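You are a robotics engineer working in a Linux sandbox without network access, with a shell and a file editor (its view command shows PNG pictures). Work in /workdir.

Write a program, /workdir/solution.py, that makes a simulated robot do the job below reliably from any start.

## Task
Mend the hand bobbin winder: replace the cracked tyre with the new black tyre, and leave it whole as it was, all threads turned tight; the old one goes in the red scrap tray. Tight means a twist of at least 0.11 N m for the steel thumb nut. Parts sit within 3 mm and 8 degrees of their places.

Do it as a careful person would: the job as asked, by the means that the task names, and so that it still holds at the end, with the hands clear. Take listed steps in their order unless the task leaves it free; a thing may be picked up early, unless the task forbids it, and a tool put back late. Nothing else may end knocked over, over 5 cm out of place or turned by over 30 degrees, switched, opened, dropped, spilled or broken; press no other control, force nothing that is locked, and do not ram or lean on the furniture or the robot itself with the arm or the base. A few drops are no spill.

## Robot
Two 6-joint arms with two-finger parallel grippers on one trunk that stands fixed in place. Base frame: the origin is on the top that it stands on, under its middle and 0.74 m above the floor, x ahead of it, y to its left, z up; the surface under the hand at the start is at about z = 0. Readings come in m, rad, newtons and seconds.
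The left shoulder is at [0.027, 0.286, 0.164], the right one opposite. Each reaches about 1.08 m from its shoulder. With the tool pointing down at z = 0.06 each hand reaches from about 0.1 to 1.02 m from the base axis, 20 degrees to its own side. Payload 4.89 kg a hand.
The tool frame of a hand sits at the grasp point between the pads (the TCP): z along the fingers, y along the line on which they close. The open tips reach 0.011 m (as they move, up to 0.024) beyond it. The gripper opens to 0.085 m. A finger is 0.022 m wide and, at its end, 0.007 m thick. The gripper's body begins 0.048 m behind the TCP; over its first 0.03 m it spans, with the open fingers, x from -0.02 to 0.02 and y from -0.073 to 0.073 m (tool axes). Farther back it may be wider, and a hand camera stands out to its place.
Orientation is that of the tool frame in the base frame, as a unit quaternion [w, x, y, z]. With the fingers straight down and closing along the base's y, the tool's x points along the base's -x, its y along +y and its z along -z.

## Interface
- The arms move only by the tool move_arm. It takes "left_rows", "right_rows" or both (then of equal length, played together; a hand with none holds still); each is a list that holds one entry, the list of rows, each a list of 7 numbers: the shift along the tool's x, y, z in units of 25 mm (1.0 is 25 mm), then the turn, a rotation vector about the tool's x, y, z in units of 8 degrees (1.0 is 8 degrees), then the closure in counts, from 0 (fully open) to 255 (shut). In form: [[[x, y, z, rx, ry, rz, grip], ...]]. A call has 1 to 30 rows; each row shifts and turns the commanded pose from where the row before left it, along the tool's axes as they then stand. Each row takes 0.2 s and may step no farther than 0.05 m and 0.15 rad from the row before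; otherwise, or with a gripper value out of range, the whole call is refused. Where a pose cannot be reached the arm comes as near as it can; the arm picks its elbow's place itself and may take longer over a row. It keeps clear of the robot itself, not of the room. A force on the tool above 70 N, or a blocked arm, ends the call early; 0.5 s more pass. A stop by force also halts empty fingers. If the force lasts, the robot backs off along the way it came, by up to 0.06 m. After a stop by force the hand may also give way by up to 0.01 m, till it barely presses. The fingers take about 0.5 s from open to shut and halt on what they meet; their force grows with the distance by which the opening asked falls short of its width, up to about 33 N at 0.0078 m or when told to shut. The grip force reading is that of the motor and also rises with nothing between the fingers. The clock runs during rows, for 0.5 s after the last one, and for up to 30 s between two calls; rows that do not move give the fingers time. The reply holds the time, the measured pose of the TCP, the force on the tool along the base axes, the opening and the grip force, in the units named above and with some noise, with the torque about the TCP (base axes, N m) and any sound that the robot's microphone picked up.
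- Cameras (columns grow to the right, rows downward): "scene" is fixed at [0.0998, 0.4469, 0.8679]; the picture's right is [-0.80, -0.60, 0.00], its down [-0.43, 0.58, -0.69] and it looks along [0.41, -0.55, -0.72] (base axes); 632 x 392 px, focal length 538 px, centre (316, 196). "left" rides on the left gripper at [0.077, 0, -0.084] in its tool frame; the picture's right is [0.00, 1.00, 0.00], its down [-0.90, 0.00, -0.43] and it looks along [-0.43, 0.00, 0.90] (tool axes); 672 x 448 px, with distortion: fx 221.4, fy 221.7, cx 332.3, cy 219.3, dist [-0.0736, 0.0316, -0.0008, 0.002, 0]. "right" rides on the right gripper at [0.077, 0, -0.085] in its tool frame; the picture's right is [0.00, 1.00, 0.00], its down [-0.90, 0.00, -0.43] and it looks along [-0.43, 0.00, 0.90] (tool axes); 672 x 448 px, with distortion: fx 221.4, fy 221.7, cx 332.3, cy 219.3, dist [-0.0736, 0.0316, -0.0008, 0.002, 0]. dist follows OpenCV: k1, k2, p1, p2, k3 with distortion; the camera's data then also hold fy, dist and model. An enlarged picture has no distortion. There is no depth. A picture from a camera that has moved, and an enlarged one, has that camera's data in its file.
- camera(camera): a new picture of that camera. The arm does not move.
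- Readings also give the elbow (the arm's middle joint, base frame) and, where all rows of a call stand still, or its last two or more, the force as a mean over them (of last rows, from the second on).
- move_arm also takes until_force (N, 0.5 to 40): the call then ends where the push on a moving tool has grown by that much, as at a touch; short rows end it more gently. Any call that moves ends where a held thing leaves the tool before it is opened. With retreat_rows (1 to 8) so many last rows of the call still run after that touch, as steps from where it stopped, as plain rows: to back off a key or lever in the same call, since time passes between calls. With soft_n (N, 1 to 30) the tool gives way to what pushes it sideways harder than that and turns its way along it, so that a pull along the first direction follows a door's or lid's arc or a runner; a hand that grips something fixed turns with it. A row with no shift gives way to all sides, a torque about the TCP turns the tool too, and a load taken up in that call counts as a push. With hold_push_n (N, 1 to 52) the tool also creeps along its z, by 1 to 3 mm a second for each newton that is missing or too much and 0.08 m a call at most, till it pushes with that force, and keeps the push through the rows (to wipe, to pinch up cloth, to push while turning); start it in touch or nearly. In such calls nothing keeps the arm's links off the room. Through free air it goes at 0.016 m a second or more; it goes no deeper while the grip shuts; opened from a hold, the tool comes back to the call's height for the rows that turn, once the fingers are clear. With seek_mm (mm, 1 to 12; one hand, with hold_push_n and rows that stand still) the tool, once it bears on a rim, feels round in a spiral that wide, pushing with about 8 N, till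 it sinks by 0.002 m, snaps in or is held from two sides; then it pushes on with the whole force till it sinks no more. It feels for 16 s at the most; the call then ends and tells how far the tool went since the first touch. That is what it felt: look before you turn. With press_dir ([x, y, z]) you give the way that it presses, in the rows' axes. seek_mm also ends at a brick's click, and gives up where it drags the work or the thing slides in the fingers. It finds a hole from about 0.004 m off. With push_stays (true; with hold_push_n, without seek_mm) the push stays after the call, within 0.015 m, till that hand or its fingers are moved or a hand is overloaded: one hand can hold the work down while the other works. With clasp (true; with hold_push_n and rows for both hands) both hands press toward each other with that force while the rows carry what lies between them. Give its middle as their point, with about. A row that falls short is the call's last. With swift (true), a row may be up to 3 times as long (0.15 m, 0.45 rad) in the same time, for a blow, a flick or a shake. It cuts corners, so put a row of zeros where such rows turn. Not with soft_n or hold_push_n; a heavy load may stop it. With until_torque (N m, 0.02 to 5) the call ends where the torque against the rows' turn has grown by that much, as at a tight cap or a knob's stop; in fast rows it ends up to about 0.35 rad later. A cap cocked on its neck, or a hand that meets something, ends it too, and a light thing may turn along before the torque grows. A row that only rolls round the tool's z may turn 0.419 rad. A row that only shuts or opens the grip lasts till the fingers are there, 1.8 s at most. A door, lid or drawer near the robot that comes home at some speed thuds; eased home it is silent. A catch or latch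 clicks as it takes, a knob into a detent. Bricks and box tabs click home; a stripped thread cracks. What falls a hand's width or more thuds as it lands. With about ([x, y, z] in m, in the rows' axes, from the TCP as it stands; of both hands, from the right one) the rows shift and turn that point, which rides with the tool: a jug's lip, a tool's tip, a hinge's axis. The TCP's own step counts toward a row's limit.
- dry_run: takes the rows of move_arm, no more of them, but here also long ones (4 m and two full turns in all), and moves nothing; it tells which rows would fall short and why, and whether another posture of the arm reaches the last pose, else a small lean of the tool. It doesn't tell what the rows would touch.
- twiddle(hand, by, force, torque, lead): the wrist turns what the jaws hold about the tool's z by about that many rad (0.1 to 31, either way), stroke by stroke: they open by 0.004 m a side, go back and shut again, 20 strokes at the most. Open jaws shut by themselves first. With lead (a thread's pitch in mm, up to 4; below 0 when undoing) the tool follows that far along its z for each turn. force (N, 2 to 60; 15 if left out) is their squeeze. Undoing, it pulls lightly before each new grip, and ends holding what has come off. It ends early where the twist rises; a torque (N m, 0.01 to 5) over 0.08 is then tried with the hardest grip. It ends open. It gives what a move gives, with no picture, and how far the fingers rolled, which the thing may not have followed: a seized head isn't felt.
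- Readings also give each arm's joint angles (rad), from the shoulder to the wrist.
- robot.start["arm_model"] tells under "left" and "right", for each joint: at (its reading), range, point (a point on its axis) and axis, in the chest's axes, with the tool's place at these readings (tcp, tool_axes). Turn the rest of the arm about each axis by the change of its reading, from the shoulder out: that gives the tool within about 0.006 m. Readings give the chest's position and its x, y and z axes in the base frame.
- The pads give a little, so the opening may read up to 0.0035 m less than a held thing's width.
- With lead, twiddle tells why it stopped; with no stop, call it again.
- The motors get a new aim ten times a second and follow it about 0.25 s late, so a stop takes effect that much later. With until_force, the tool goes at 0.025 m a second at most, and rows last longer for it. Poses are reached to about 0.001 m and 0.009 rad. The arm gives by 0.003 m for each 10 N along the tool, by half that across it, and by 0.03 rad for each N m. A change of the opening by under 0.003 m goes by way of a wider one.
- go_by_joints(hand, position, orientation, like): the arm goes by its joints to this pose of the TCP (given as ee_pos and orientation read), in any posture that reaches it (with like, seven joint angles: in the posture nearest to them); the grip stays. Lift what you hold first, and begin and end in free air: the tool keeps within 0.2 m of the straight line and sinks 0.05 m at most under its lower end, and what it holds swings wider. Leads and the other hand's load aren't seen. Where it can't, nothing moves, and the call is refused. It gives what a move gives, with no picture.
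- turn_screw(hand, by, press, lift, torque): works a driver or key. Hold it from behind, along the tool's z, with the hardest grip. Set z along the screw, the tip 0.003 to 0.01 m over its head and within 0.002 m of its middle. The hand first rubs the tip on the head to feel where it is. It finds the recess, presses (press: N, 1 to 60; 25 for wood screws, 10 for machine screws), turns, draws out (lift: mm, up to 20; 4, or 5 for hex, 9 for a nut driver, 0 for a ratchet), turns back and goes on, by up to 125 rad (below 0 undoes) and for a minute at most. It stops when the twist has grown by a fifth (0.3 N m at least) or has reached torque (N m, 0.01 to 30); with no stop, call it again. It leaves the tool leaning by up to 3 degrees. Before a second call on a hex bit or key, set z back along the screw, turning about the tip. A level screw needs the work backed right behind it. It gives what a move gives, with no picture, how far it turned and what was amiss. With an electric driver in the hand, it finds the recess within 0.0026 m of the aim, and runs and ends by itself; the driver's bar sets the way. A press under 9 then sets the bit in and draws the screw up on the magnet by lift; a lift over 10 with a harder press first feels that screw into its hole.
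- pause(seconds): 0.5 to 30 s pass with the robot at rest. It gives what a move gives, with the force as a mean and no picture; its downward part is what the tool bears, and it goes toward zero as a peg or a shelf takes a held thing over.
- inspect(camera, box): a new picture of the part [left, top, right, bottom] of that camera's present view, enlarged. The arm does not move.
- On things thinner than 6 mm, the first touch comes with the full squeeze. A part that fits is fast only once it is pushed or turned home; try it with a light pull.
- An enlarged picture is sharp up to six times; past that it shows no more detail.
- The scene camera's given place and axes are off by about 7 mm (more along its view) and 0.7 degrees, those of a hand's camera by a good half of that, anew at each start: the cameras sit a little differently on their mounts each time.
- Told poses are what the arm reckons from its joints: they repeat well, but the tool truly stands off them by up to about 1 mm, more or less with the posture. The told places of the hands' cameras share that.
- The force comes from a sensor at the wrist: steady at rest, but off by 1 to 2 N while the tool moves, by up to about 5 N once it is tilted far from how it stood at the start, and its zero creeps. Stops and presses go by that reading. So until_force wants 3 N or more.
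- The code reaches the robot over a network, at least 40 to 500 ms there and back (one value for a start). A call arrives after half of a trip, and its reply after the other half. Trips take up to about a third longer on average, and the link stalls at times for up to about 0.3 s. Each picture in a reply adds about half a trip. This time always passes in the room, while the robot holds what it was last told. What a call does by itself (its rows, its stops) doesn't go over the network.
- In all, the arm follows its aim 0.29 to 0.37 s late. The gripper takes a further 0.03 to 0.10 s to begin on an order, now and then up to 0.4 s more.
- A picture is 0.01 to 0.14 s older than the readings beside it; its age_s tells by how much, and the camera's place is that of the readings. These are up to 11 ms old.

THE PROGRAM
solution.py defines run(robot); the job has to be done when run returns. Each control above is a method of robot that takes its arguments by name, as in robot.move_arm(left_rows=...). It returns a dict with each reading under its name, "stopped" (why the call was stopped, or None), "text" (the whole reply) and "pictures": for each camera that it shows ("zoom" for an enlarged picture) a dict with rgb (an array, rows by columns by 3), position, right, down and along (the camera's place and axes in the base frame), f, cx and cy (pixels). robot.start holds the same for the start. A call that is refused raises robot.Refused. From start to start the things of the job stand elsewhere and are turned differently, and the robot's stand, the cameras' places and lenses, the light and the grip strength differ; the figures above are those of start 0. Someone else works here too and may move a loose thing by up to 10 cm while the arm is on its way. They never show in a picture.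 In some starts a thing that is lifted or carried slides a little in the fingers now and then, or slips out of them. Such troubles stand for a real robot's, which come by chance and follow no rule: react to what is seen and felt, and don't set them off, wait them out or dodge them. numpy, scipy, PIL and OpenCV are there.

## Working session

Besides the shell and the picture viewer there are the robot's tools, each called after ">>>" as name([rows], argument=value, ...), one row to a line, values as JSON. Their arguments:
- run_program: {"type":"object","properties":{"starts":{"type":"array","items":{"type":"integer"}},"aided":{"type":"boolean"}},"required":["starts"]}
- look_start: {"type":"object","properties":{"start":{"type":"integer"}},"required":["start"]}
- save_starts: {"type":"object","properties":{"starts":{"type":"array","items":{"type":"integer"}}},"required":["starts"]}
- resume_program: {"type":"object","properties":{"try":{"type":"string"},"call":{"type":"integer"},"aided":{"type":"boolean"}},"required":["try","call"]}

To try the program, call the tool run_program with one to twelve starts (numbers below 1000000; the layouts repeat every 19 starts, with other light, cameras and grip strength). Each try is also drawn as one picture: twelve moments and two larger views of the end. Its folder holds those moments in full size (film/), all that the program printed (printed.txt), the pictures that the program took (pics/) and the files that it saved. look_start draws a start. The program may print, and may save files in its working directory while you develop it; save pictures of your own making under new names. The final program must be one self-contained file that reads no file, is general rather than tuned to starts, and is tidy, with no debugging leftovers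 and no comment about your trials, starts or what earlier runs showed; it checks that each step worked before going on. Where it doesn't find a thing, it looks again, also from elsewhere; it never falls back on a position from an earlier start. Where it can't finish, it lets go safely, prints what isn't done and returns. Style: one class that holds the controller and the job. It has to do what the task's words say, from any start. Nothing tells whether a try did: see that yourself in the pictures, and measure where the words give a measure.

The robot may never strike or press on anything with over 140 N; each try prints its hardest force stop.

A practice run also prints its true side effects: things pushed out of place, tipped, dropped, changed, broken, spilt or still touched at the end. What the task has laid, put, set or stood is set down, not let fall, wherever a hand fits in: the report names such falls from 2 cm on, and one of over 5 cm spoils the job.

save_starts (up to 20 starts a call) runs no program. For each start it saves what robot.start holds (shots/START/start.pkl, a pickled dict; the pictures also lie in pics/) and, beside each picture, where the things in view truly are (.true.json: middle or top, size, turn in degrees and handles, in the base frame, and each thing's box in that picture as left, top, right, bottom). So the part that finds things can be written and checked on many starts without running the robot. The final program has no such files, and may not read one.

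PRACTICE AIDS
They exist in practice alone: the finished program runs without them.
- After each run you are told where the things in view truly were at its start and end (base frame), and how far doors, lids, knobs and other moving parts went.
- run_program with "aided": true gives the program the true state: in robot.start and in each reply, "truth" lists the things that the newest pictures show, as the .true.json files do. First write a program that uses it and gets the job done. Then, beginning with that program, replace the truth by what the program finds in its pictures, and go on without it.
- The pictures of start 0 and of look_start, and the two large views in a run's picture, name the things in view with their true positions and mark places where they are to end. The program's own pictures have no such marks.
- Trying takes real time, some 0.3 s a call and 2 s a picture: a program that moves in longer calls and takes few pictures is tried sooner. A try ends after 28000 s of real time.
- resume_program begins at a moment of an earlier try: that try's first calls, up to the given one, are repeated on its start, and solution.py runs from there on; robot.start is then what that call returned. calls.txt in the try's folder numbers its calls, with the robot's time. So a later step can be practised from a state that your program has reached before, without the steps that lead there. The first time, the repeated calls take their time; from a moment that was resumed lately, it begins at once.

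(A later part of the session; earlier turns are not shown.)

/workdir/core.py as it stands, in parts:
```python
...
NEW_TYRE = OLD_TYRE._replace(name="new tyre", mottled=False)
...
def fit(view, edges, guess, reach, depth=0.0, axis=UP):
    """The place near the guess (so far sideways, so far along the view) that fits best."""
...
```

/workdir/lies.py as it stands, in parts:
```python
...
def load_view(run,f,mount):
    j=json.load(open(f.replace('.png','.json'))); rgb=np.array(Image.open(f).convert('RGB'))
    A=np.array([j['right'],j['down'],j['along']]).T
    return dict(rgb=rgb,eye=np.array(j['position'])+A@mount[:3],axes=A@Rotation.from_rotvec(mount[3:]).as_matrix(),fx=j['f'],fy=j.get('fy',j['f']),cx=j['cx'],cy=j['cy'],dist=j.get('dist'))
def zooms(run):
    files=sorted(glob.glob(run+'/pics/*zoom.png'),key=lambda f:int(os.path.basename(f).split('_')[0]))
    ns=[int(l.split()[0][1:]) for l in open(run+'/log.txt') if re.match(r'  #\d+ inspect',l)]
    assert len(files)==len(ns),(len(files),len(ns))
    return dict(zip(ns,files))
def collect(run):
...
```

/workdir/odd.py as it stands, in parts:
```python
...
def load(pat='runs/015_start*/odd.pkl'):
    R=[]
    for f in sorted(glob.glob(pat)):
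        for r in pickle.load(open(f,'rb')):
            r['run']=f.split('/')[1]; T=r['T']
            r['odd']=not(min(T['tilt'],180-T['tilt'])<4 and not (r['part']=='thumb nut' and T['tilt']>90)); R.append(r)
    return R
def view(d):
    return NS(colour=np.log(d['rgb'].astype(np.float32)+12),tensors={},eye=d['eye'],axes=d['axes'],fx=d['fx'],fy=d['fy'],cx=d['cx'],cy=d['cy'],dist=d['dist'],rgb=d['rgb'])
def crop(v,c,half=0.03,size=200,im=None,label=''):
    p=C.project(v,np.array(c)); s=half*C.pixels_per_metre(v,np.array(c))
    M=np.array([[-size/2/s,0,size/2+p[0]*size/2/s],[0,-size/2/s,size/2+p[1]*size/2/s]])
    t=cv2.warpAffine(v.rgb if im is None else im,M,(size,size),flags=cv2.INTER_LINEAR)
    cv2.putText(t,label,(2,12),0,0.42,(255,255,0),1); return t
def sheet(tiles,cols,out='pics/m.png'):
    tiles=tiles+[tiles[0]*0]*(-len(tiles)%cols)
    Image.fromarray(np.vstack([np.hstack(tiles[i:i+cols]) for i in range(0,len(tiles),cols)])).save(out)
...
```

>>> run_program(starts=[40,43,44,45,46,47,48,49,50,51,52,55], aided=true)

```text
start 40: the program ran to its end; ended at 81 s after 35 calls; force stops 0; side effects: none; picture: runs/019_start40/film.png
truly, at the start (base frame, m): drive wheel middle [0.323, 0.13, 0.054], turned -90.0 degrees; black tyre middle [0.277, -0.038, 0.014], turned -34.0 degrees; brass flange middle [0.323, 0.064, 0.05], turned -90.0 degrees; teal bobbin middle [0.323, 0.064, 0.059], turned -90.0 degrees; axle cap middle [0.323, 0.13, 0.058], turned -90.0 degrees; steel thumb nut middle [0.323, 0.064, 0.073], turned -90.0 degrees; cracked tyre middle [0.323, 0.063, 0.04], turned -90.0 degrees; scrap top [0.343, 0.34, 0.013], turned -90.0 degrees; hand winder leaflet middle [0.591, 0.1, 0.133], turned -90.0 degrees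; yellow baby t-shirt middle [0.376, 0.604, 0.032], its own corners (two of the hem, then the upper outer ends) [[0.429, 0.638, 0.002], [0.393, 0.613, 0.002], [0.301, 0.653, 0.006], [0.422, 0.514, 0.001]], the middle of its top edge [0.3, 0.556, 0.008], 24% lying open; red scrap tray middle [0.343, 0.34, 0.02], turned -90.0 degrees; hand winder base middle [0.323, 0.1, 0.043], turned -90.0 degrees; cream project board middle [0.323, 0.1, 0.005], turned -90.0 degrees
truly, at the end (base frame, m): drive wheel middle [0.323, 0.13, 0.054], turned -90.0 degrees; black tyre middle [0.277, -0.038, 0.014], turned -34.0 degrees; brass flange middle [0.323, 0.064, 0.05], turned -90.0 degrees; teal bobbin middle [0.323, 0.064, 0.059], turned -90.0 degrees; axle cap middle [0.323, 0.13, 0.058], turned -90.0 degrees; steel thumb nut middle [0.323, 0.064, 0.073], turned -90.0 degrees; cracked tyre middle [0.323, 0.064, 0.04], turned -90.0 degrees; scrap top [0.343, 0.34, 0.013], turned -90.0 degrees; hand winder base middle [0.323, 0.1, 0.043], turned -90.0 degrees; cream project board middle [0.323, 0.1, 0.005], turned -90.0 degrees; hand winder leaflet middle [0.591, 0.1, 0.133], turned -90.0 degrees; red scrap tray middle [0.343, 0.34, 0.02], turned -90.0 degrees
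The winder is mended.

start 43: the program ran to its end; ended at 64 s after 34 calls; force stops 0; side effects: none; picture: runs/019_start43/film.png
truly, at the start (base frame, m): drive wheel middle [0.223, 0.03, 0.054], turned -90.0 degrees; black tyre middle [0.246, -0.126, 0.014], turned -88.0 degrees; brass flange middle [0.223, -0.036, 0.05], turned -90.0 degrees; teal bobbin middle [0.223, -0.036, 0.059], turned -90.0 degrees; axle cap middle [0.223, 0.03, 0.058], turned -90.0 degrees; steel thumb nut middle [0.223, -0.036, 0.073], turned -90.0 degrees; cracked tyre middle [0.223, -0.037, 0.04], turned -90.0 degrees; scrap top [0.243, 0.24, 0.013], turned -90.0 degrees; hand winder leaflet middle [0.491, 0.0, 0.133], turned -90.0 degrees; red scrap tray middle [0.243, 0.24, 0.02], turned -90.0 degrees; pink baby t-shirt middle [0.277, -0.497, 0.033], its own corners (two of the hem, then the upper outer ends) [[0.311, -0.473, 0.007], [0.327, -0.539, 0.002], [0.313, -0.559, 0.001], [0.209, -0.442, 0.001]], the middle of its top edge [0.297, -0.535, 0.041], 21% lying open; hand winder base middle [0.223, 0.0, 0.043], turned -90.0 degrees
truly, at the end (base frame, m): drive wheel middle [0.223, 0.03, 0.054], turned -90.0 degrees; black tyre middle [0.246, -0.126, 0.014], turned -88.0 degrees; brass flange middle [0.223, -0.036, 0.05], turned -90.0 degrees; axle cap middle [0.223, 0.03, 0.058], turned -90.0 degrees; steel thumb nut middle [0.223, -0.036, 0.073], turned -90.0 degrees; cracked tyre middle [0.223, -0.036, 0.04], turned -90.0 degrees; scrap top [0.243, 0.24, 0.013], turned -90.0 degrees; hand winder base middle [0.223, 0.0, 0.043], turned -90.0 degrees; cream project board middle [0.223, 0.0, 0.005], turned -90.0 degrees; hand winder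 leaflet middle [0.491, 0.0, 0.133], turned -90.0 degrees; red scrap tray middle [0.243, 0.24, 0.02], turned -90.0 degrees
The winder is mended.

start 44: the program ran to its end; ended at 61 s after 34 calls; force stops 0; side effects: none; picture: runs/019_start44/film.png
truly, at the start (base frame, m): drive wheel middle [0.273, 0.03, 0.054], turned -90.0 degrees; black tyre middle [0.221, -0.2, 0.014], turned -56.0 degrees; brass flange middle [0.273, -0.036, 0.05], turned -90.0 degrees; teal bobbin middle [0.273, -0.036, 0.059], turned -90.0 degrees; axle cap middle [0.273, 0.03, 0.058], turned -90.0 degrees; steel thumb nut middle [0.273, -0.036, 0.073], turned -90.0 degrees; cracked tyre middle [0.273, -0.037, 0.04], turned -90.0 degrees; scrap top [0.293, 0.24, 0.013], turned -90.0 degrees; hand winder leaflet middle [0.541, 0.0, 0.133], turned -90.0 degrees; red scrap tray middle [0.293, 0.24, 0.02], turned -90.0 degrees; pink baby t-shirt middle [0.327, -0.497, 0.033], its own corners (two of the hem, then the upper outer ends) [[0.361, -0.473, 0.007], [0.377, -0.539, 0.002], [0.363, -0.559, 0.001], [0.259, -0.442, 0.001]], the middle of its top edge [0.347, -0.535, 0.041], 21% lying open; hand winder base middle [0.273, 0.0, 0.043], turned -90.0 degrees; yellow baby t-shirt middle [0.326, 0.504, 0.032], its own corners (two of the hem, then the upper outer ends) [[0.379, 0.538, 0.002], [0.343, 0.513, 0.002], [0.251, 0.553, 0.006], [0.372, 0.414, 0.001]], the middle of its top edge [0.25, 0.456, 0.008], 24% lying open; cream project board middle [0.273, 0.0, 0.005], turned -90.0 degrees
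truly, at the end (base frame, m): drive wheel middle [0.273, 0.03, 0.054], turned -90.0 degrees; black tyre middle [0.221, -0.2, 0.014], turned -56.0 degrees; brass flange middle [0.273, -0.036, 0.05], turned -90.0 degrees; teal bobbin middle [0.273, -0.036, 0.059], turned -90.0 degrees; axle cap middle [0.273, 0.03, 0.058], turned -90.0 degrees; steel thumb nut middle [0.273, -0.036, 0.073], turned -90.0 degrees; cracked tyre middle [0.273, -0.036, 0.04], turned -90.0 degrees; scrap top [0.293, 0.24, 0.013], turned -90.0 degrees; hand winder base middle [0.273, 0.0, 0.043], turned -90.0 degrees; cream project board middle [0.273, 0.0, 0.005], turned -90.0 degrees; hand winder leaflet middle [0.541, 0.0, 0.133], turned -90.0 degrees; red scrap tray middle [0.293, 0.24, 0.02], turned -90.0 degrees
The winder is mended.

start 45: the program ran to its end; ended at 66 s after 34 calls; force stops 0; side effects: none; picture: runs/019_start45/film.png
truly, at the start (base frame, m): drive wheel middle [0.373, -0.07, 0.054], turned -90.0 degrees; black tyre middle [0.472, -0.142, 0.014], turned 23.0 degrees; brass flange middle [0.373, -0.136, 0.05], turned -90.0 degrees; teal bobbin middle [0.373, -0.136, 0.059], turned -90.0 degrees; axle cap middle [0.373, -0.07, 0.058], turned -90.0 degrees; steel thumb nut middle [0.373, -0.136, 0.073], turned -90.0 degrees; cracked tyre middle [0.373, -0.136, 0.04], turned -90.0 degrees; scrap top [0.393, 0.14, 0.013], turned -90.0 degrees; hand winder leaflet middle [0.648, -0.117, 0.133], turned -89.0 degrees; red scrap tray middle [0.393, 0.14, 0.02], turned -90.0 degrees; pink baby t-shirt middle [0.427, -0.596, 0.033], its own corners (two of the hem, then the upper outer ends) [[0.462, -0.573, 0.007], [0.478, -0.638,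 0.002], [0.463, -0.659, 0.001], [0.359, -0.542, 0.001]], the middle of its top edge [0.447, -0.634, 0.041], 21% lying open; hand winder base middle [0.373, -0.1, 0.043], turned -90.0 degrees; cream project board middle [0.373, -0.1, 0.005], turned -90.0 degrees; yellow baby t-shirt middle [0.426, 0.405, 0.032], its own corners (two of the hem, then the upper outer ends) [[0.478, 0.438, 0.002], [0.443, 0.413, 0.002], [0.35, 0.453, 0.006], [0.471, 0.314, 0.001]], the middle of its top edge [0.35, 0.356, 0.008], 24% lying open
truly, at the end (base frame, m): drive wheel middle [0.373, -0.07, 0.054], turned -90.0 degrees; black tyre middle [0.472, -0.142, 0.014], turned 23.0 degrees; brass flange middle [0.373, -0.136, 0.05], turned -90.0 degrees; teal bobbin middle [0.373, -0.136, 0.059], turned -90.0 degrees; axle cap middle [0.373, -0.07, 0.058], turned -90.0 degrees; steel thumb nut middle [0.373, -0.136, 0.073], turned -90.0 degrees; cracked tyre middle [0.373, -0.136, 0.04], turned -90.0 degrees; scrap top [0.393, 0.14, 0.013], turned -90.0 degrees; hand winder base middle [0.373, -0.1, 0.043], turned -90.0 degrees; cream project board middle [0.373, -0.1, 0.005], turned -90.0 degrees; hand winder leaflet middle [0.648, -0.117, 0.133], turned -89.0 degrees; red scrap tray middle [0.393, 0.14, 0.02], turned -90.0 degrees
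The winder is mended.

start 46: the program ran to its end; ended at 64 s after 34 calls; force stops 0; side effects: none; picture: runs/019_start46/film.png
truly, at the start (base frame, m): drive wheel middle [0.323, 0.03, 0.054], turned -90.0 degrees; black tyre middle [0.22, -0.129, 0.014], turned -164.0 degrees; brass flange middle [0.323, -0.036, 0.05], turned -90.0 degrees; teal bobbin middle [0.323, -0.036, 0.059], turned -90.0 degrees; axle cap middle [0.323, 0.03, 0.058], turned -90.0 degrees; steel thumb nut middle [0.323, -0.036, 0.073], turned -90.0 degrees; cracked tyre middle [0.323, -0.037, 0.04], turned -90.0 degrees; scrap top [0.343, 0.24, 0.013], turned -90.0 degrees; hand winder leaflet middle [0.599, -0.036, 0.133], turned -89.0 degrees; hand winder base middle [0.323, 0.0, 0.043], turned -90.0 degrees; pink baby t-shirt middle [0.377, -0.497, 0.033], its own corners (two of the hem, then the upper outer ends) [[0.411, -0.473, 0.007], [0.427, -0.539, 0.002], [0.413, -0.559, 0.001], [0.309, -0.442, 0.001]], the middle of its top edge [0.397, -0.535, 0.041], 21% lying open; cream project board middle [0.323, 0.0, 0.005], turned -90.0 degrees; red scrap tray middle [0.343, 0.24, 0.02], turned -90.0 degrees; yellow baby t-shirt middle [0.376, 0.504, 0.032], its own corners (two of the hem, then the upper outer ends) [[0.429, 0.538, 0.002], [0.393, 0.513, 0.002], [0.301, 0.553, 0.006], [0.422, 0.414, 0.001]], the middle of its top edge [0.3, 0.456, 0.008], 24% lying open
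truly, at the end (base frame, m): drive wheel middle [0.323, 0.03, 0.054], turned -90.0 degrees; black tyre middle [0.22, -0.129, 0.014], turned -164.0 degrees; brass flange middle [0.323, -0.037, 0.05], turned -90.0 degrees; teal bobbin middle [0.323, -0.037, 0.059], turned -90.0 degrees; axle cap middle [0.323, 0.03, 0.058], turned -90.0 degrees; steel thumb nut middle [0.323, -0.037, 0.073], turned -90.0 degrees; cracked tyre middle [0.323, -0.037, 0.04], turned -90.0 degrees; scrap top [0.343, 0.24, 0.013], turned -90.0 degrees; hand winder base middle [0.323, 0.0, 0.043], turned -90.0 degrees; cream project board middle [0.323, 0.0, 0.005], turned -90.0 degrees; hand winder leaflet middle [0.599, -0.036, 0.133], turned -89.0 degrees; red scrap tray middle [0.343, 0.24, 0.02], turned -90.0 degrees
The winder is mended.

start 47: the program ran to its end; ended at 65 s after 42 calls; force stops 0; side effects: none; picture: runs/019_start47/film.png
truly, at the start (base frame, m): drive wheel middle [0.273, 0.03, 0.054], turned -90.0 degrees; black tyre middle [0.195, -0.272, 0.014], turned 45.0 degrees; brass flange middle [0.273, -0.036, 0.05], turned -90.0 degrees; teal bobbin middle [0.273, -0.036, 0.059], turned -90.0 degrees; axle cap middle [0.273, 0.03, 0.058], turned -90.0 degrees; steel thumb nut middle [0.273, -0.036, 0.073], turned -90.0 degrees; cracked tyre middle [0.273, -0.037, 0.04], turned -90.0 degrees; scrap top [0.293, 0.24, 0.013], turned -90.0 degrees; hand winder leaflet middle [0.541, 0.0, 0.133], turned -90.0 degrees; red scrap tray middle [0.293, 0.24, 0.02], turned -90.0 degrees; pink baby t-shirt middle [0.327, -0.497, 0.033], its own corners (two of the hem, then the upper outer ends) [[0.361, -0.473, 0.007], [0.377, -0.539,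 0.002], [0.363, -0.559, 0.001], [0.259, -0.442, 0.001]], the middle of its top edge [0.347, -0.535, 0.041], 21% lying open; hand winder base middle [0.273, 0.0, 0.043], turned -90.0 degrees; cream project board middle [0.273, 0.0, 0.005], turned -90.0 degrees; yellow baby t-shirt middle [0.326, 0.504, 0.032], its own corners (two of the hem, then the upper outer ends) [[0.379, 0.538, 0.002], [0.343, 0.513, 0.002], [0.251, 0.553, 0.006], [0.372, 0.414, 0.001]], the middle of its top edge [0.25, 0.456, 0.008], 24% lying open
truly, at the end (base frame, m): drive wheel middle [0.273, 0.03, 0.054], turned -90.0 degrees; black tyre middle [0.195, -0.272, 0.014], turned 45.0 degrees; brass flange middle [0.273, -0.036, 0.05], turned -90.0 degrees; teal bobbin middle [0.273, -0.036, 0.059], turned -90.0 degrees; axle cap middle [0.273, 0.03, 0.058], turned -90.0 degrees; steel thumb nut middle [0.273, -0.036, 0.073], turned -90.0 degrees; cracked tyre middle [0.273, -0.036, 0.04], turned -90.0 degrees; scrap top [0.293, 0.24, 0.013], turned -90.0 degrees; hand winder base middle [0.273, 0.0, 0.043], turned -90.0 degrees; cream project board middle [0.273, 0.0, 0.005], turned -90.0 degrees; hand winder leaflet middle [0.541, 0.0, 0.133], turned -90.0 degrees; red scrap tray middle [0.293, 0.24, 0.02], turned -90.0 degrees
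The winder is mended.

start 48: the program ran to its end; ended at 63 s after 34 calls; force stops 0; side effects: none; picture: runs/019_start48/film.png
truly, at the start (base frame, m): drive wheel middle [0.273, 0.03, 0.054], turned -90.0 degrees; black tyre middle [0.362, -0.041, 0.014], turned 101.0 degrees; brass flange middle [0.273, -0.036, 0.05], turned -90.0 degrees; teal bobbin middle [0.273, -0.036, 0.059], turned -90.0 degrees; axle cap middle [0.273, 0.03, 0.058], turned -90.0 degrees; steel thumb nut middle [0.273, -0.036, 0.073], turned -90.0 degrees; cracked tyre middle [0.273, -0.037, 0.04], turned -90.0 degrees; scrap top [0.293, 0.24, 0.013], turned -90.0 degrees; hand winder leaflet middle [0.541, 0.0, 0.133], turned -90.0 degrees; red scrap tray middle [0.293, 0.24, 0.02], turned -90.0 degrees; yellow baby t-shirt middle [0.326, 0.504, 0.032], its own corners (two of the hem, then the upper outer ends) [[0.379, 0.538, 0.002], [0.343, 0.513, 0.002], [0.251, 0.553, 0.006], [0.372, 0.414, 0.001]], the middle of its top edge [0.25, 0.456, 0.008], 24% lying open; hand winder base middle [0.273, 0.0, 0.043], turned -90.0 degrees; cream project board middle [0.273, 0.0, 0.005], turned -90.0 degrees
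truly, at the end (base frame, m): drive wheel middle [0.273, 0.03, 0.054], turned -90.0 degrees; black tyre middle [0.362, -0.041, 0.014], turned 101.0 degrees; brass flange middle [0.273, -0.036, 0.05], turned -90.0 degrees; teal bobbin middle [0.273, -0.036, 0.059], turned -90.0 degrees; axle cap middle [0.273, 0.03, 0.058], turned -90.0 degrees; steel thumb nut middle [0.273, -0.036, 0.073], turned -90.0 degrees; cracked tyre middle [0.273, -0.036, 0.04], turned -90.0 degrees; scrap top [0.293, 0.24, 0.013], turned -90.0 degrees; hand winder base middle [0.273, 0.0, 0.043], turned -90.0 degrees; cream project board middle [0.273, 0.0, 0.005], turned -90.0 degrees; hand winder leaflet middle [0.541, 0.0, 0.133], turned -90.0 degrees; red scrap tray middle [0.293, 0.24, 0.02], turned -90.0 degrees
The winder is mended.

start 49: the program ran to its end; ended at 68 s after 35 calls; force stops 0; side effects: none; picture: runs/019_start49/film.png
truly, at the start (base frame, m): drive wheel middle [0.373, -0.07, 0.054], turned -90.0 degrees; black tyre middle [0.47, -0.047, 0.014], turned 136.0 degrees; brass flange middle [0.373, -0.136, 0.05], turned -90.0 degrees; teal bobbin middle [0.373, -0.136, 0.059], turned -90.0 degrees; axle cap middle [0.373, -0.07, 0.058], turned -90.0 degrees; steel thumb nut middle [0.373, -0.136, 0.073], turned -90.0 degrees; cracked tyre middle [0.373, -0.136, 0.04], turned -90.0 degrees; scrap top [0.393, 0.14, 0.013], turned -90.0 degrees; hand winder leaflet middle [0.646, -0.037, 0.133], turned -89.0 degrees; red scrap tray middle [0.393, 0.14, 0.02], turned -90.0 degrees; pink baby t-shirt middle [0.427, -0.596, 0.033], its own corners (two of the hem, then the upper outer ends) [[0.462, -0.573, 0.007], [0.478, -0.638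, 0.002], [0.463, -0.659, 0.001], [0.359, -0.542, 0.001]], the middle of its top edge [0.447, -0.634, 0.041], 21% lying open; hand winder base middle [0.373, -0.1, 0.043], turned -90.0 degrees; cream project board middle [0.373, -0.1, 0.005], turned -90.0 degrees
truly, at the end (base frame, m): drive wheel middle [0.373, -0.07, 0.054], turned -90.0 degrees; black tyre middle [0.47, -0.047, 0.014], turned 136.0 degrees; brass flange middle [0.373, -0.136, 0.05], turned -90.0 degrees; teal bobbin middle [0.373, -0.136, 0.059], turned -90.0 degrees; axle cap middle [0.373, -0.07, 0.058], turned -90.0 degrees; steel thumb nut middle [0.373, -0.136, 0.073], turned -90.0 degrees; cracked tyre middle [0.373, -0.136, 0.04], turned -90.0 degrees; scrap top [0.393, 0.14, 0.013], turned -90.0 degrees; hand winder base middle [0.373, -0.1, 0.043], turned -90.0 degrees; cream project board middle [0.373, -0.1, 0.005], turned -90.0 degrees; hand winder leaflet middle [0.646, -0.037, 0.133], turned -89.0 degrees; red scrap tray middle [0.393, 0.14, 0.02], turned -90.0 degrees
The winder is mended.

start 50: the program ran to its end; ended at 72 s after 34 calls; force stops 0; side effects: none; picture: runs/019_start50/film.png
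truly, at the start (base frame, m): drive wheel middle [0.323, 0.03, 0.054], turned -90.0 degrees; black tyre middle [0.204, -0.187, 0.014], turned 160.0 degrees; brass flange middle [0.323, -0.036, 0.05], turned -90.0 degrees; teal bobbin middle [0.323, -0.036, 0.059], turned -90.0 degrees; axle cap middle [0.323, 0.03, 0.058], turned -90.0 degrees; steel thumb nut middle [0.323, -0.036, 0.073], turned -90.0 degrees; cracked tyre middle [0.323, -0.036, 0.04], turned -90.0 degrees; scrap top [0.343, 0.24, 0.013], turned -90.0 degrees; hand winder leaflet middle [0.591, 0.0, 0.133], turned -90.0 degrees; red scrap tray middle [0.343, 0.24, 0.02], turned -90.0 degrees; hand winder base middle [0.323, 0.0, 0.043], turned -90.0 degrees; cream project board middle [0.323, 0.0, 0.005], turned -90.0 degrees; pink baby t-shirt middle [0.377, -0.496, 0.033], its own corners (two of the hem, then the upper outer ends) [[0.412, -0.473, 0.007], [0.427, -0.538, 0.002], [0.413, -0.559, 0.001], [0.309, -0.442, 0.001]], the middle of its top edge [0.397, -0.534, 0.041], 21% lying open
truly, at the end (base frame, m): drive wheel middle [0.323, 0.03, 0.054], turned -90.0 degrees; black tyre middle [0.204, -0.187, 0.014], turned 160.0 degrees; brass flange middle [0.323, -0.036, 0.05], turned -90.0 degrees; teal bobbin middle [0.323, -0.036, 0.059], turned -90.0 degrees; axle cap middle [0.323, 0.03, 0.058], turned -90.0 degrees; steel thumb nut middle [0.323, -0.036, 0.073], turned -90.0 degrees; cracked tyre middle [0.323, -0.036, 0.04], turned -90.0 degrees; scrap top [0.343, 0.24, 0.013], turned -90.0 degrees; hand winder base middle [0.323, 0.0, 0.043], turned -90.0 degrees; cream project board middle [0.323, 0.0, 0.005], turned -90.0 degrees; hand winder leaflet middle [0.591, 0.0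, 0.133], turned -90.0 degrees; red scrap tray middle [0.343, 0.24, 0.02], turned -90.0 degrees
The winder is mended.

start 51: the program ran to its end; ended at 70 s after 34 calls; force stops 0; side effects: none; picture: runs/019_start51/film.png
truly, at the start (base frame, m): drive wheel middle [0.323, -0.02, 0.054], turned -90.0 degrees; black tyre middle [0.307, -0.204, 0.014], turned 66.0 degrees; brass flange middle [0.323, -0.086, 0.05], turned -90.0 degrees; teal bobbin middle [0.323, -0.086, 0.059], turned -90.0 degrees; axle cap middle [0.323, -0.02, 0.058], turned -90.0 degrees; steel thumb nut middle [0.323, -0.086, 0.073], turned -90.0 degrees; cracked tyre middle [0.323, -0.087, 0.04], turned -90.0 degrees; scrap top [0.343, 0.19, 0.013], turned -90.0 degrees; hand winder leaflet middle [0.591, -0.05, 0.133], turned -90.0 degrees; red scrap tray middle [0.343, 0.19, 0.02], turned -90.0 degrees; hand winder base middle [0.323, -0.05, 0.043], turned -90.0 degrees; cream project board middle [0.323, -0.05, 0.005], turned -90.0 degrees; pink baby t-shirt middle [0.377, -0.547, 0.033], its own corners (two of the hem, then the upper outer ends) [[0.411, -0.523, 0.007], [0.427, -0.589, 0.002], [0.413, -0.609, 0.001], [0.309, -0.492, 0.001]], the middle of its top edge [0.397, -0.585, 0.041], 21% lying open
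truly, at the end (base frame, m): drive wheel middle [0.323, -0.02, 0.054], turned -90.0 degrees; black tyre middle [0.307, -0.204, 0.014], turned 66.0 degrees; brass flange middle [0.323, -0.086, 0.05], turned -90.0 degrees; teal bobbin middle [0.323, -0.086, 0.059], turned -90.0 degrees; axle cap middle [0.323, -0.02, 0.058], turned -90.0 degrees; steel thumb nut middle [0.323, -0.086, 0.073], turned -90.0 degrees; cracked tyre middle [0.323, -0.086, 0.04], turned -90.0 degrees; scrap top [0.343, 0.19, 0.013], turned -90.0 degrees; hand winder base middle [0.323, -0.05, 0.043], turned -90.0 degrees; cream project board middle [0.323, -0.05, 0.005], turned -90.0 degrees; hand winder leaflet middle [0.591, -0.05, 0.133], turned -90.0 degrees; red scrap tray middle [0.343, 0.19, 0.02], turned -90.0 degrees
The winder is mended.

start 52: the program ran to its end; ended at 71 s after 34 calls; force stops 0; side effects: none; picture: runs/019_start52/film.png
truly, at the start (base frame, m): drive wheel middle [0.323, -0.02, 0.054], turned -90.0 degrees; black tyre middle [0.272, -0.221, 0.014], turned 50.0 degrees; brass flange middle [0.323, -0.086, 0.05], turned -90.0 degrees; teal bobbin middle [0.323, -0.086, 0.059], turned -90.0 degrees; axle cap middle [0.323, -0.02, 0.058], turned -90.0 degrees; steel thumb nut middle [0.323, -0.086, 0.073], turned -90.0 degrees; cracked tyre middle [0.323, -0.087, 0.04], turned -90.0 degrees; scrap top [0.343, 0.19, 0.013], turned -90.0 degrees; hand winder leaflet middle [0.596, -0.047, 0.133], turned -91.0 degrees; red scrap tray middle [0.343, 0.19, 0.02], turned -90.0 degrees; hand winder base middle [0.323, -0.05, 0.043], turned -90.0 degrees; pink baby t-shirt middle [0.377, -0.547, 0.033], its own corners (two of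 the hem, then the upper outer ends) [[0.411, -0.523, 0.007], [0.427, -0.589, 0.002], [0.413, -0.609, 0.001], [0.309, -0.492, 0.001]], the middle of its top edge [0.397, -0.585, 0.041], 21% lying open; cream project board middle [0.323, -0.05, 0.005], turned -90.0 degrees; yellow baby t-shirt middle [0.376, 0.454, 0.032], its own corners (two of the hem, then the upper outer ends) [[0.429, 0.488, 0.002], [0.393, 0.463, 0.002], [0.301, 0.503, 0.006], [0.422, 0.364, 0.001]], the middle of its top edge [0.3, 0.406, 0.008], 24% lying open
truly, at the end (base frame, m): drive wheel middle [0.323, -0.02, 0.054], turned -90.0 degrees; black tyre middle [0.272, -0.221, 0.014], turned 50.0 degrees; brass flange middle [0.323, -0.086, 0.05], turned -90.0 degrees; teal bobbin middle [0.323, -0.086, 0.059], turned -90.0 degrees; axle cap middle [0.323, -0.02, 0.058], turned -90.0 degrees; steel thumb nut middle [0.323, -0.086, 0.073], turned -90.0 degrees; cracked tyre middle [0.323, -0.086, 0.04], turned -90.0 degrees; scrap top [0.343, 0.19, 0.013], turned -90.0 degrees; hand winder base middle [0.323, -0.05, 0.043], turned -90.0 degrees; cream project board middle [0.323, -0.05, 0.005], turned -90.0 degrees; hand winder leaflet middle [0.596, -0.047, 0.133], turned -91.0 degrees; red scrap tray middle [0.343, 0.19, 0.02], turned -90.0 degrees
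The winder is mended.

start 55: the program ran to its end; ended at 78 s after 42 calls; force stops 0; side effects: none; picture: runs/019_start55/film.png
truly, at the start (base frame, m): drive wheel middle [0.323, -0.07, 0.054], turned -90.0 degrees; black tyre middle [0.283, -0.371, 0.014], turned -40.0 degrees; brass flange middle [0.323, -0.136, 0.05], turned -90.0 degrees; teal bobbin middle [0.323, -0.136, 0.059], turned -90.0 degrees; axle cap middle [0.323, -0.07, 0.058], turned -90.0 degrees; steel thumb nut middle [0.323, -0.136, 0.073], turned -90.0 degrees; cracked tyre middle [0.323, -0.136, 0.04], turned -90.0 degrees; scrap top [0.343, 0.14, 0.013], turned -90.0 degrees; hand winder leaflet middle [0.591, -0.1, 0.133], turned -90.0 degrees; red scrap tray middle [0.343, 0.14, 0.02], turned -90.0 degrees; pink baby t-shirt middle [0.377, -0.596, 0.033], its own corners (two of the hem, then the upper outer ends) [[0.412, -0.573, 0.007], [0.428, -0.638, 0.002], [0.413, -0.659, 0.001], [0.309, -0.542, 0.001]], the middle of its top edge [0.397, -0.634, 0.041], 21% lying open; hand winder base middle [0.323, -0.1, 0.043], turned -90.0 degrees; cream project board middle [0.323, -0.1, 0.005], turned -90.0 degrees
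truly, at the end (base frame, m): drive wheel middle [0.323, -0.07, 0.054], turned -90.0 degrees; black tyre middle [0.283, -0.371, 0.014], turned -40.0 degrees; brass flange middle [0.323, -0.136, 0.05], turned -90.0 degrees; teal bobbin middle [0.323, -0.136, 0.059], turned -90.0 degrees; axle cap middle [0.323, -0.07, 0.058], turned -90.0 degrees; steel thumb nut middle [0.323, -0.136, 0.073], turned -90.0 degrees; cracked tyre middle [0.323, -0.136, 0.04], turned -90.0 degrees; scrap top [0.343, 0.14, 0.013], turned -90.0 degrees; hand winder base middle [0.323, -0.1, 0.043], turned -90.0 degrees; cream project board middle [0.323, -0.1, 0.005], turned -90.0 degrees; hand winder leaflet middle [0.591, -0.1, 0.133], turned -90.0 degrees; red scrap tray middle [0.343, 0.14, 0.02], turned -90.0 degrees
The winder is mended.
```

```bash
cd /workdir && cat > t32.py <<'E'
from lies import *
from odd import view
for run in sorted(glob.glob('runs/019_start*')):
    Z=zooms(run); S=pickle.load(open(run+'/states.pkl','rb')); L=open(run+'/log.txt').read().splitlines()
    m=[l for l in L if ' mount ' in l]; n=None; out=[]
    for l in L:
        if re.match(r'  #\d+ inspect',l): n=int(l.split()[0][1:])
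        k=re.match(r'\d+s part new tyre (\[.*?\]) (\S+)',l)
        if k:
            top=np.array(ast.literal_eval(k.group(1))); v=view(load_view(run,Z[n],S[n]['mount']))
            rs=np.arange(15.2,16.5,0.1); sc=[C.fit(v,tuple((r,*e[1:]) if e[0]==16 else e for e in C.NEW_TYRE.edges),top,0.002)[1] for r in rs]
            out.append(f"{k.group(2)} best r {rs[np.argmax(sc)]:.1f} {max(sc):.2f}")
    sg=[l.split()[-1] for l in L if ' sighting ' in l]
    print(run[-2:],[x.split('mount')[1] for x in m],out,' '.join(sg))
E
python3 t32.py
```

```text
40 [' [3.53, 3.6, -10.79, -2.36, 4.37, -3.55] [0.3237, 0.0633, 0.0801] 0.102'] ['0.747 best r 15.9 0.75'] 0.588 0.396 0.316 0.441 0.520 0.452
43 [' [-0.43, -4.13, 0.28, 1.11, 7.29, 8.29] [0.2236, -0.036, 0.0809] 0.102'] ['0.758 best r 16.0 0.76'] 0.539 0.374 0.377 0.434 0.509 0.467
44 [' [-0.39, 1.84, -7.27, 6.01, -7.85, -3.33] [0.2738, -0.0372, 0.0804] 0.070'] ['0.783 best r 16.0 0.78'] 0.558 0.390 0.342 0.459 0.482 0.395
45 [' [-2.29, -1.02, -7.05, 0.05, 2.21, 0.13] [0.3739, -0.1359, 0.0807] 0.173'] ['0.728 best r 15.9 0.75'] 0.569 0.456 0.373 0.447 0.493 0.458
46 [' [2.87, 4.0, -0.29, -7.89, -6.17, 6.91] [0.3229, -0.0369, 0.0804] 0.189'] ['0.799 best r 16.0 0.80'] 0.536 0.421 0.351 0.363 0.478 0.402
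47 [' [1.41, -1.44, -2.55, -0.48, 2.04, -2.32] [0.2733, -0.0372, 0.0806] 0.146'] ['0.793 best r 16.0 0.79'] 0.498 0.392 0.367 0.467 0.503 0.376
48 [' [2.32, 0.64, 2.76, 4.0, 4.11, -0.69] [0.2736, -0.0362, 0.0804] 0.155'] ['0.703 best r 15.8 0.76'] 0.490 0.390 0.360 0.440 0.483 0.397
49 [' [-2.11, 3.41, -7.96, 2.07, 5.36, -6.46] [0.3738, -0.137, 0.0801] 0.244'] ['0.716 best r 15.9 0.72'] 0.511 0.493 0.374 0.380 0.497 0.395
50 [' [2.46, 2.99, 8.69, 3.84, 4.93, -2.54] [0.3226, -0.0356, 0.0805] 0.068'] ['0.769 best r 15.9 0.78'] 0.540 0.449 0.360 0.438 0.469 0.472
51 [' [1.06, -2.52, -2.06, 0.03, 3.78, -4.1] [0.3233, -0.0859, 0.08] 0.157'] ['0.784 best r 16.0 0.78'] 0.541 0.420 0.347 0.461 0.510 0.401
52 [' [-3.46, 0.42, 7.67, 4.17, 0.91, 0.29] [0.3227, -0.0855, 0.0799] 0.103'] ['0.799 best r 16.0 0.80'] 0.535 0.435 0.364 0.462 0.511 0.470
55 [' [-0.39, -5.08, -2.42, 0.75, -4.35, 3.53] [0.3221, -0.1364, 0.0802] 0.128'] ['0.741 best r 15.9 0.75'] 0.552 0.442 0.350 0.460 0.506 0.386
```

```bash
cd /workdir && grep " mount " runs/018_start43/log.txt; grep -n "lie thumb\|INJECT thumb" runs/018_start43/log.txt | cut -c1-120; cat > t33.py <<'E'
from lies import *
from odd import view,crop,sheet
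run='runs/018_start43'; Z=zooms(run); S=pickle.load(open(run+'/states.pkl','rb'))
tiles=[]
for n in (486,489,492,547,550,553):
    v=view(load_view(run,Z[n],S[n]['mount']))
    tiles.append(crop(v,[0.217,-0.147,0.021],0.025,400,label=str(n)))
sheet(tiles,3)
E
python3 t33.py
```

```text
42s mount [0.0, -3.35, 2.29, 5.24, 4.41, 2.47] [0.2237, -0.036, 0.081] 0.080
66:INJECT thumb nut row 12/16
382:INJECT thumb nut row 2/6
425:660s lie thumb nut [0.1984, -0.1399, 0.0135] [-0.07, -0.05, -1.0] 0.338 0.324 3
456:699s lie thumb nut [0.199, -0.1396, 0.0135] [0.0, -0.01, -1.0] 0.352 0.300 3
502:768s lie thumb nut [0.2163, -0.1462, 0.0221] [-1.0, 0.06, 0.01] 0.244 0.198 3
534:812s lie thumb nut [0.2162, -0.1464, 0.023] [-0.99, 0.07, 0.08] 0.237 0.140 3
558:842s lie thumb nut [0.2687, 0.1946, 0.0276] [-0.02, 1.0, -0.09] 0.203 0.115 0
685:886s lie thumb nut [0.2165, -0.1432, 0.0247] [-0.04, -0.99, -0.11] 0.227 0.210 3
709:917s lie thumb nut [0.274, 0.1947, 0.0312] [0.05, 1.0, -0.09] 0.212 0.141 0
732:948s lie thumb nut [0.1985, -0.0187, 0.048] [0.3656, 0.8062, 0.4651] 0.234 0.156 0
761:988s lie thumb nut [0.2507, 0.0998, 0.0296] [0.03, -1.0, 0.0] 0.224 0.085 3
784:1016s lie thumb nut [0.2156, -0.1464, 0.0228] [-1.0, 0.09, 0.04] 0.252 0.194 3
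```

View /workdir/pics/m.png

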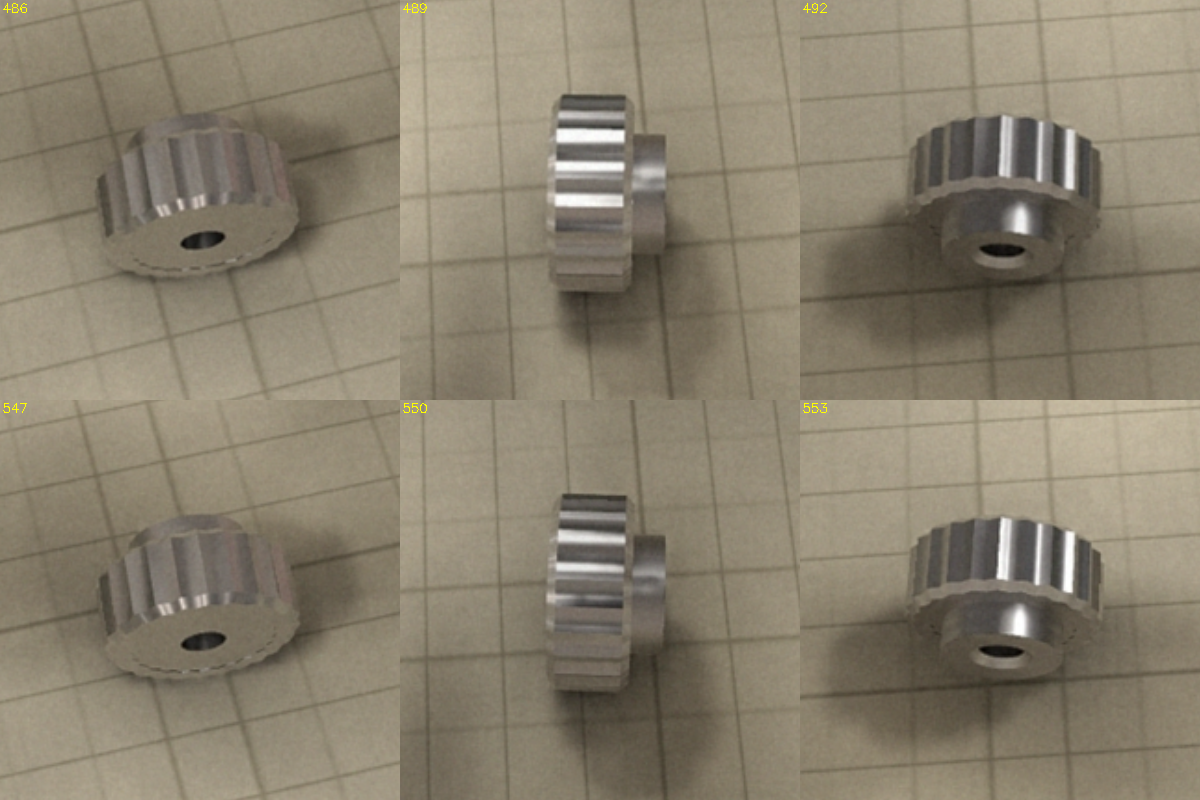

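```bash
cd /workdir && sed -n 420,482p runs/018_start43/log.txt | grep -v "dry " | sed 's/black tyre.*nut\[/nut[/; s/ cracked tyre\[.*//' | grep -v colour | cut -c1-170
```

```text
  #288 move_arm t=659.6 n=13 p=[0.1993, -0.1402, 0.1155] j7=-2.447 F=[-0.6, -0.4, 0.6] Tz=0.05 gap=0.0453
  #289 inspect nut[0.198, -0.14, 0.016]/180
660s lie thumb nut [0.1984, -0.1399, 0.0135] [-0.07, -0.05, -1.0] 0.338 0.324 3
660s bearing thumb nut [0.1984, -0.1399, 0.0185] [-0.07, -0.05, -1.0] -1.949 0.800 0.693 0.683
  #291 move_arm t=677.8 n=30 p=[0.1951, -0.1479, 0.1157] j7=0.958 F=[-3.3, 1.0, 1.1] Tz=-0.15 gap=0.0453
  #292 move_arm t=679.4 n=8 p=[0.1952, -0.1487, 0.1163] j7=1.237 F=[-3.8, 0.0, -0.1] Tz=-0.3 gap=0.0453
  #293 move_arm t=680.5 n=1 p=[0.195, -0.1487, 0.1163] j7=1.237 F=[-3.7, -0.2, 0.2] Tz=-0.32 gap=0.0373
  #294 move_arm t=681.7 n=2 p=[0.1992, -0.1497, 0.1174] j7=1.236 F=[-3.9, -0.3, 0.6] Tz=-0.32 gap=0.0373
  #295 move_arm t=682.8 n=2 p=[0.199, -0.1497, 0.1152] j7=1.236 F=[-3.8, -0.4, 0.2] Tz=-0.3 gap=0.0373
  #296 move_arm t=683.8 n=21 p=[0.1989, -0.1497, 0.1152] j7=1.236 F=[-3.7, -0.3, 0.2] Tz=-0.3 gap=0.0373
684s round thumb nut [-0.26, -0.24, 82.49] 0.024 -2.361
684s bearing thumb nut [0.1984, -0.1399, 0.0185] [0.0, 0.0, 1.0] 0.494 0.000 0.003 0.000
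  #298 move_arm t=688.1 n=17 p=[0.1983, -0.1399, 0.1163] j7=0.173 F=[-0.8, -1.0, 0.3] Tz=0.04 gap=0.0373
  #299 inspect nut[0.198, -0.14, 0.016]/180
688s part thumb nut [0.1973, -0.1399, 0.0245] 0.273
  #300 move_arm t=689.6 n=1 p=[0.1983, -0.1399, 0.1163] j7=0.173 F=[-0.6, -1.0, 0.5] Tz=0.04 gap=0.0453
690s bearing thumb nut [0.1984, -0.1399, 0.102] [0.0, 0.0, 1.0] -0.204 0.000 0.007 0.004
  #302 move_arm t=691.8 n=6 p=[0.1983, -0.1399, 0.1162] j7=0.871 F=[-0.3, -0.6, 0.7] Tz=0.05 gap=0.0453
  #303 inspect nut[0.198, -0.14, 0.016]/180
692s bearing thumb nut [0.1984, -0.1399, 0.102] [0.0, 0.0, 1.0] 1.542 0.000 0.004 0.004
  #305 move_arm t=695.6 n=14 p=[0.1984, -0.1398, 0.116] j7=-0.867 F=[-0.4, -0.8, 0.6] Tz=0.04 gap=0.0453
  #306 inspect nut[0.198, -0.14, 0.016]/180
696s bearing thumb nut [0.1984, -0.1399, 0.102] [0.0, 0.0, 1.0] 3.112 0.000 0.005 0.002
  #308 move_arm t=699.3 n=13 p=[0.1984, -0.1398, 0.1158] j7=-2.44 F=[-1.0, -0.9, 0.7] Tz=0.04 gap=0.0453
  #309 inspect nut[0.198, -0.14, 0.016]/180
699s lie thumb nut [0.199, -0.1396, 0.0135] [0.0, -0.01, -1.0] 0.352 0.300 3
699s bearing thumb nut [0.199, -0.1396, 0.0185] [0.0, -0.01, -1.0] -0.379 0.800 0.709 0.702
  #311 move_arm t=718.4 n=27 p=[0.2083, -0.1426, 0.1154] j7=0.449 F=[-3.0, 1.7, 1.5] Tz=0.07 gap=0.0453
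  #312 move_arm t=719.6 n=1 p=[0.2083, -0.1426, 0.1154] j7=0.449 F=[-3.0, 1.9, 0.9] Tz=0.11 gap=0.0373
  #313 move_arm t=720.7 n=2 p=[0.2073, -0.144, 0.1177] j7=0.445 F=[-2.4, 2.2, 0.9] Tz=0.14 gap=0.0373
  #314 move_arm t=721.9 n=2 p=[0.2084, -0.1428, 0.1131] j7=0.457 F=[-2.7, 1.8, 1.3] Tz=0.11 gap=0.0373
  #315 move_arm t=726.8 n=21 p=[0.2088, -0.1428, 0.0332] j7=0.456 F=[-3.3, 1.8, 2.5] Tz=0.13 gap=0.0373
727s round thumb nut [1.01, 0.23, 0.34] 0.024 -2.325
  #316 move_arm t=727.9 n=1 p=[0.2101, -0.1426, 0.0335] j7=0.452 F=[-2.4, 4.0, 6.9] Tz=0.13 gap=0.0239
  #317 move_arm t=732.1 n=17 p=[0.21, -0.1432, 0.1151] j7=0.454 F=[-2.7, 2.0, 0.5] Tz=0.1 gap=0.0239
732s bearing thumb nut [0.2232, -0.1465, 0.0245] [0.0, 0.0, 1.0] 3.042 -0.550 1.778 1.775
  #321 move_arm t=738.8 n=28 p=[0.2298, -0.1475, 0.1166] j7=-2.726 F=[-1.7, 1.2, 1.2] Tz=0.1 gap=0.0239
  #322 move_arm t=741.8 n=11 p=[0.2301, -0.1473, 0.0657] j7=-2.726 F=[-1.6, 1.2, 1.4] Tz=0.12 gap=0.0239
  #323 move_arm t=745.7 n=19 p=[0.2292, -0.1474, 0.0376] j7=-2.724 F=[-1.7, 1.4, 2.5] Tz=0.13 gap=0.0239 STOP stopped in row 17 (right hand): touch
746s set down thumb nut [-0.69, -0.17, -3.13]
  #324 move_arm t=746.8 n=1 p=[0.2292, -0.1473, 0.0376] j7=-2.73 F=[-1.6, 1.5, 1.8] Tz=0.15 gap=0.0361
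  #325 move_arm t=748.1 n=3 p=[0.2289, -0.1476, 0.0806] j7=-2.738 F=[-1.7, 1.3, 0.7] Tz=0.1 gap=0.0361
  #326 inspect nut[0.217, -0.147, 0.021]/90
748s part thumb nut [0.2206, -0.1464, 0.0245] 0.143
748s bearing thumb nut [0.2232, -0.1465, 0.0245] [0.0, 0.0, 1.0] 1.646 0.000 0.000 0.000
  #328 move_arm t=749.9 n=3 p=[0.2289, -0.1473, 0.1157] j7=-2.73 F=[-2.0, 1.7, 1.0] Tz=0.14 gap=0.0361
  #329 move_arm t=753.1 n=12 p=[0.2233, -0.1463, 0.1166] j7=-1.042 F=[-0.2, -1.1, 0.6] Tz=0.04 gap=0.0361
```

```bash
cd /workdir && cat > t34.py <<'E'
from lies import *
from odd import view,load
import sys
from multiprocessing import Pool
L=[]
for run in sorted(glob.glob('runs/01[678]_start*')):
    try: L+=collect(run)
    except Exception as e: pass
L=[l for l in L if l['part']=='thumb nut']
cases=[]
for l in L:
    near=np.linalg.norm((l['truth'][0]-l['middle'])[:2])<0.012
    cases.append(dict(name=f"{l['run'][5:]}@{l['t']}",views=[load_view(l['run'],f,l['state']['mount']) for f in l['files']],guess=l['middle'],true=l['truth'] if near else None))
for i,r in enumerate(load()):
    if r['part']=='thumb nut' and len(r['views'])>=3:
        cases.append(dict(name=f"{r['run']}#{i}",views=r['views'][:3],guess=np.array(r['T']['centre']),true=(np.array(r['T']['centre']),r['T']['tilt'])))
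pickle.dump(cases,open('nutcases.pkl','wb')); print(len(cases),[(c['name'],c['true'] and c['true'][1]) for c in cases])
E
python3 t34.py
```

```text
37 [('016_start9@2523', None), ('016_start9@2558', None), ('016_start9@2590', None), ('016_start9@2664', None), ('016_start9@2749', None), ('016_start9@2781', None), ('016_start9@2813', None), ('016_start9@2882', 0), ('018_start43@660', 180), ('018_start43@699', 180), ('018_start43@768', 90), ('018_start43@812', 90), ('018_start43@842', None), ('018_start43@886', 90), ('018_start43@917', None), ('018_start43@948', None), ('018_start43@988', None), ('018_start43@1016', 90), ('015_start0#0', 0), ('015_start0#1', 180), ('015_start1#6', 42), ('015_start11#17', 90), ('015_start12#21', 0), ('015_start12#22', 0), ('015_start12#23', 0), ('015_start12#24', 0), ('015_start12#25', 41), ('015_start2#32', 39), ('015_start3#43', 0), ('015_start3#44', 180), ('015_start4#53', 0), ('015_start4#54', 90), ('015_start5#60', 0), ('015_start5#61', 180), ('015_start6#67', 0), ('015_start6#68', 180), ('015_start8#75', 90)]
```

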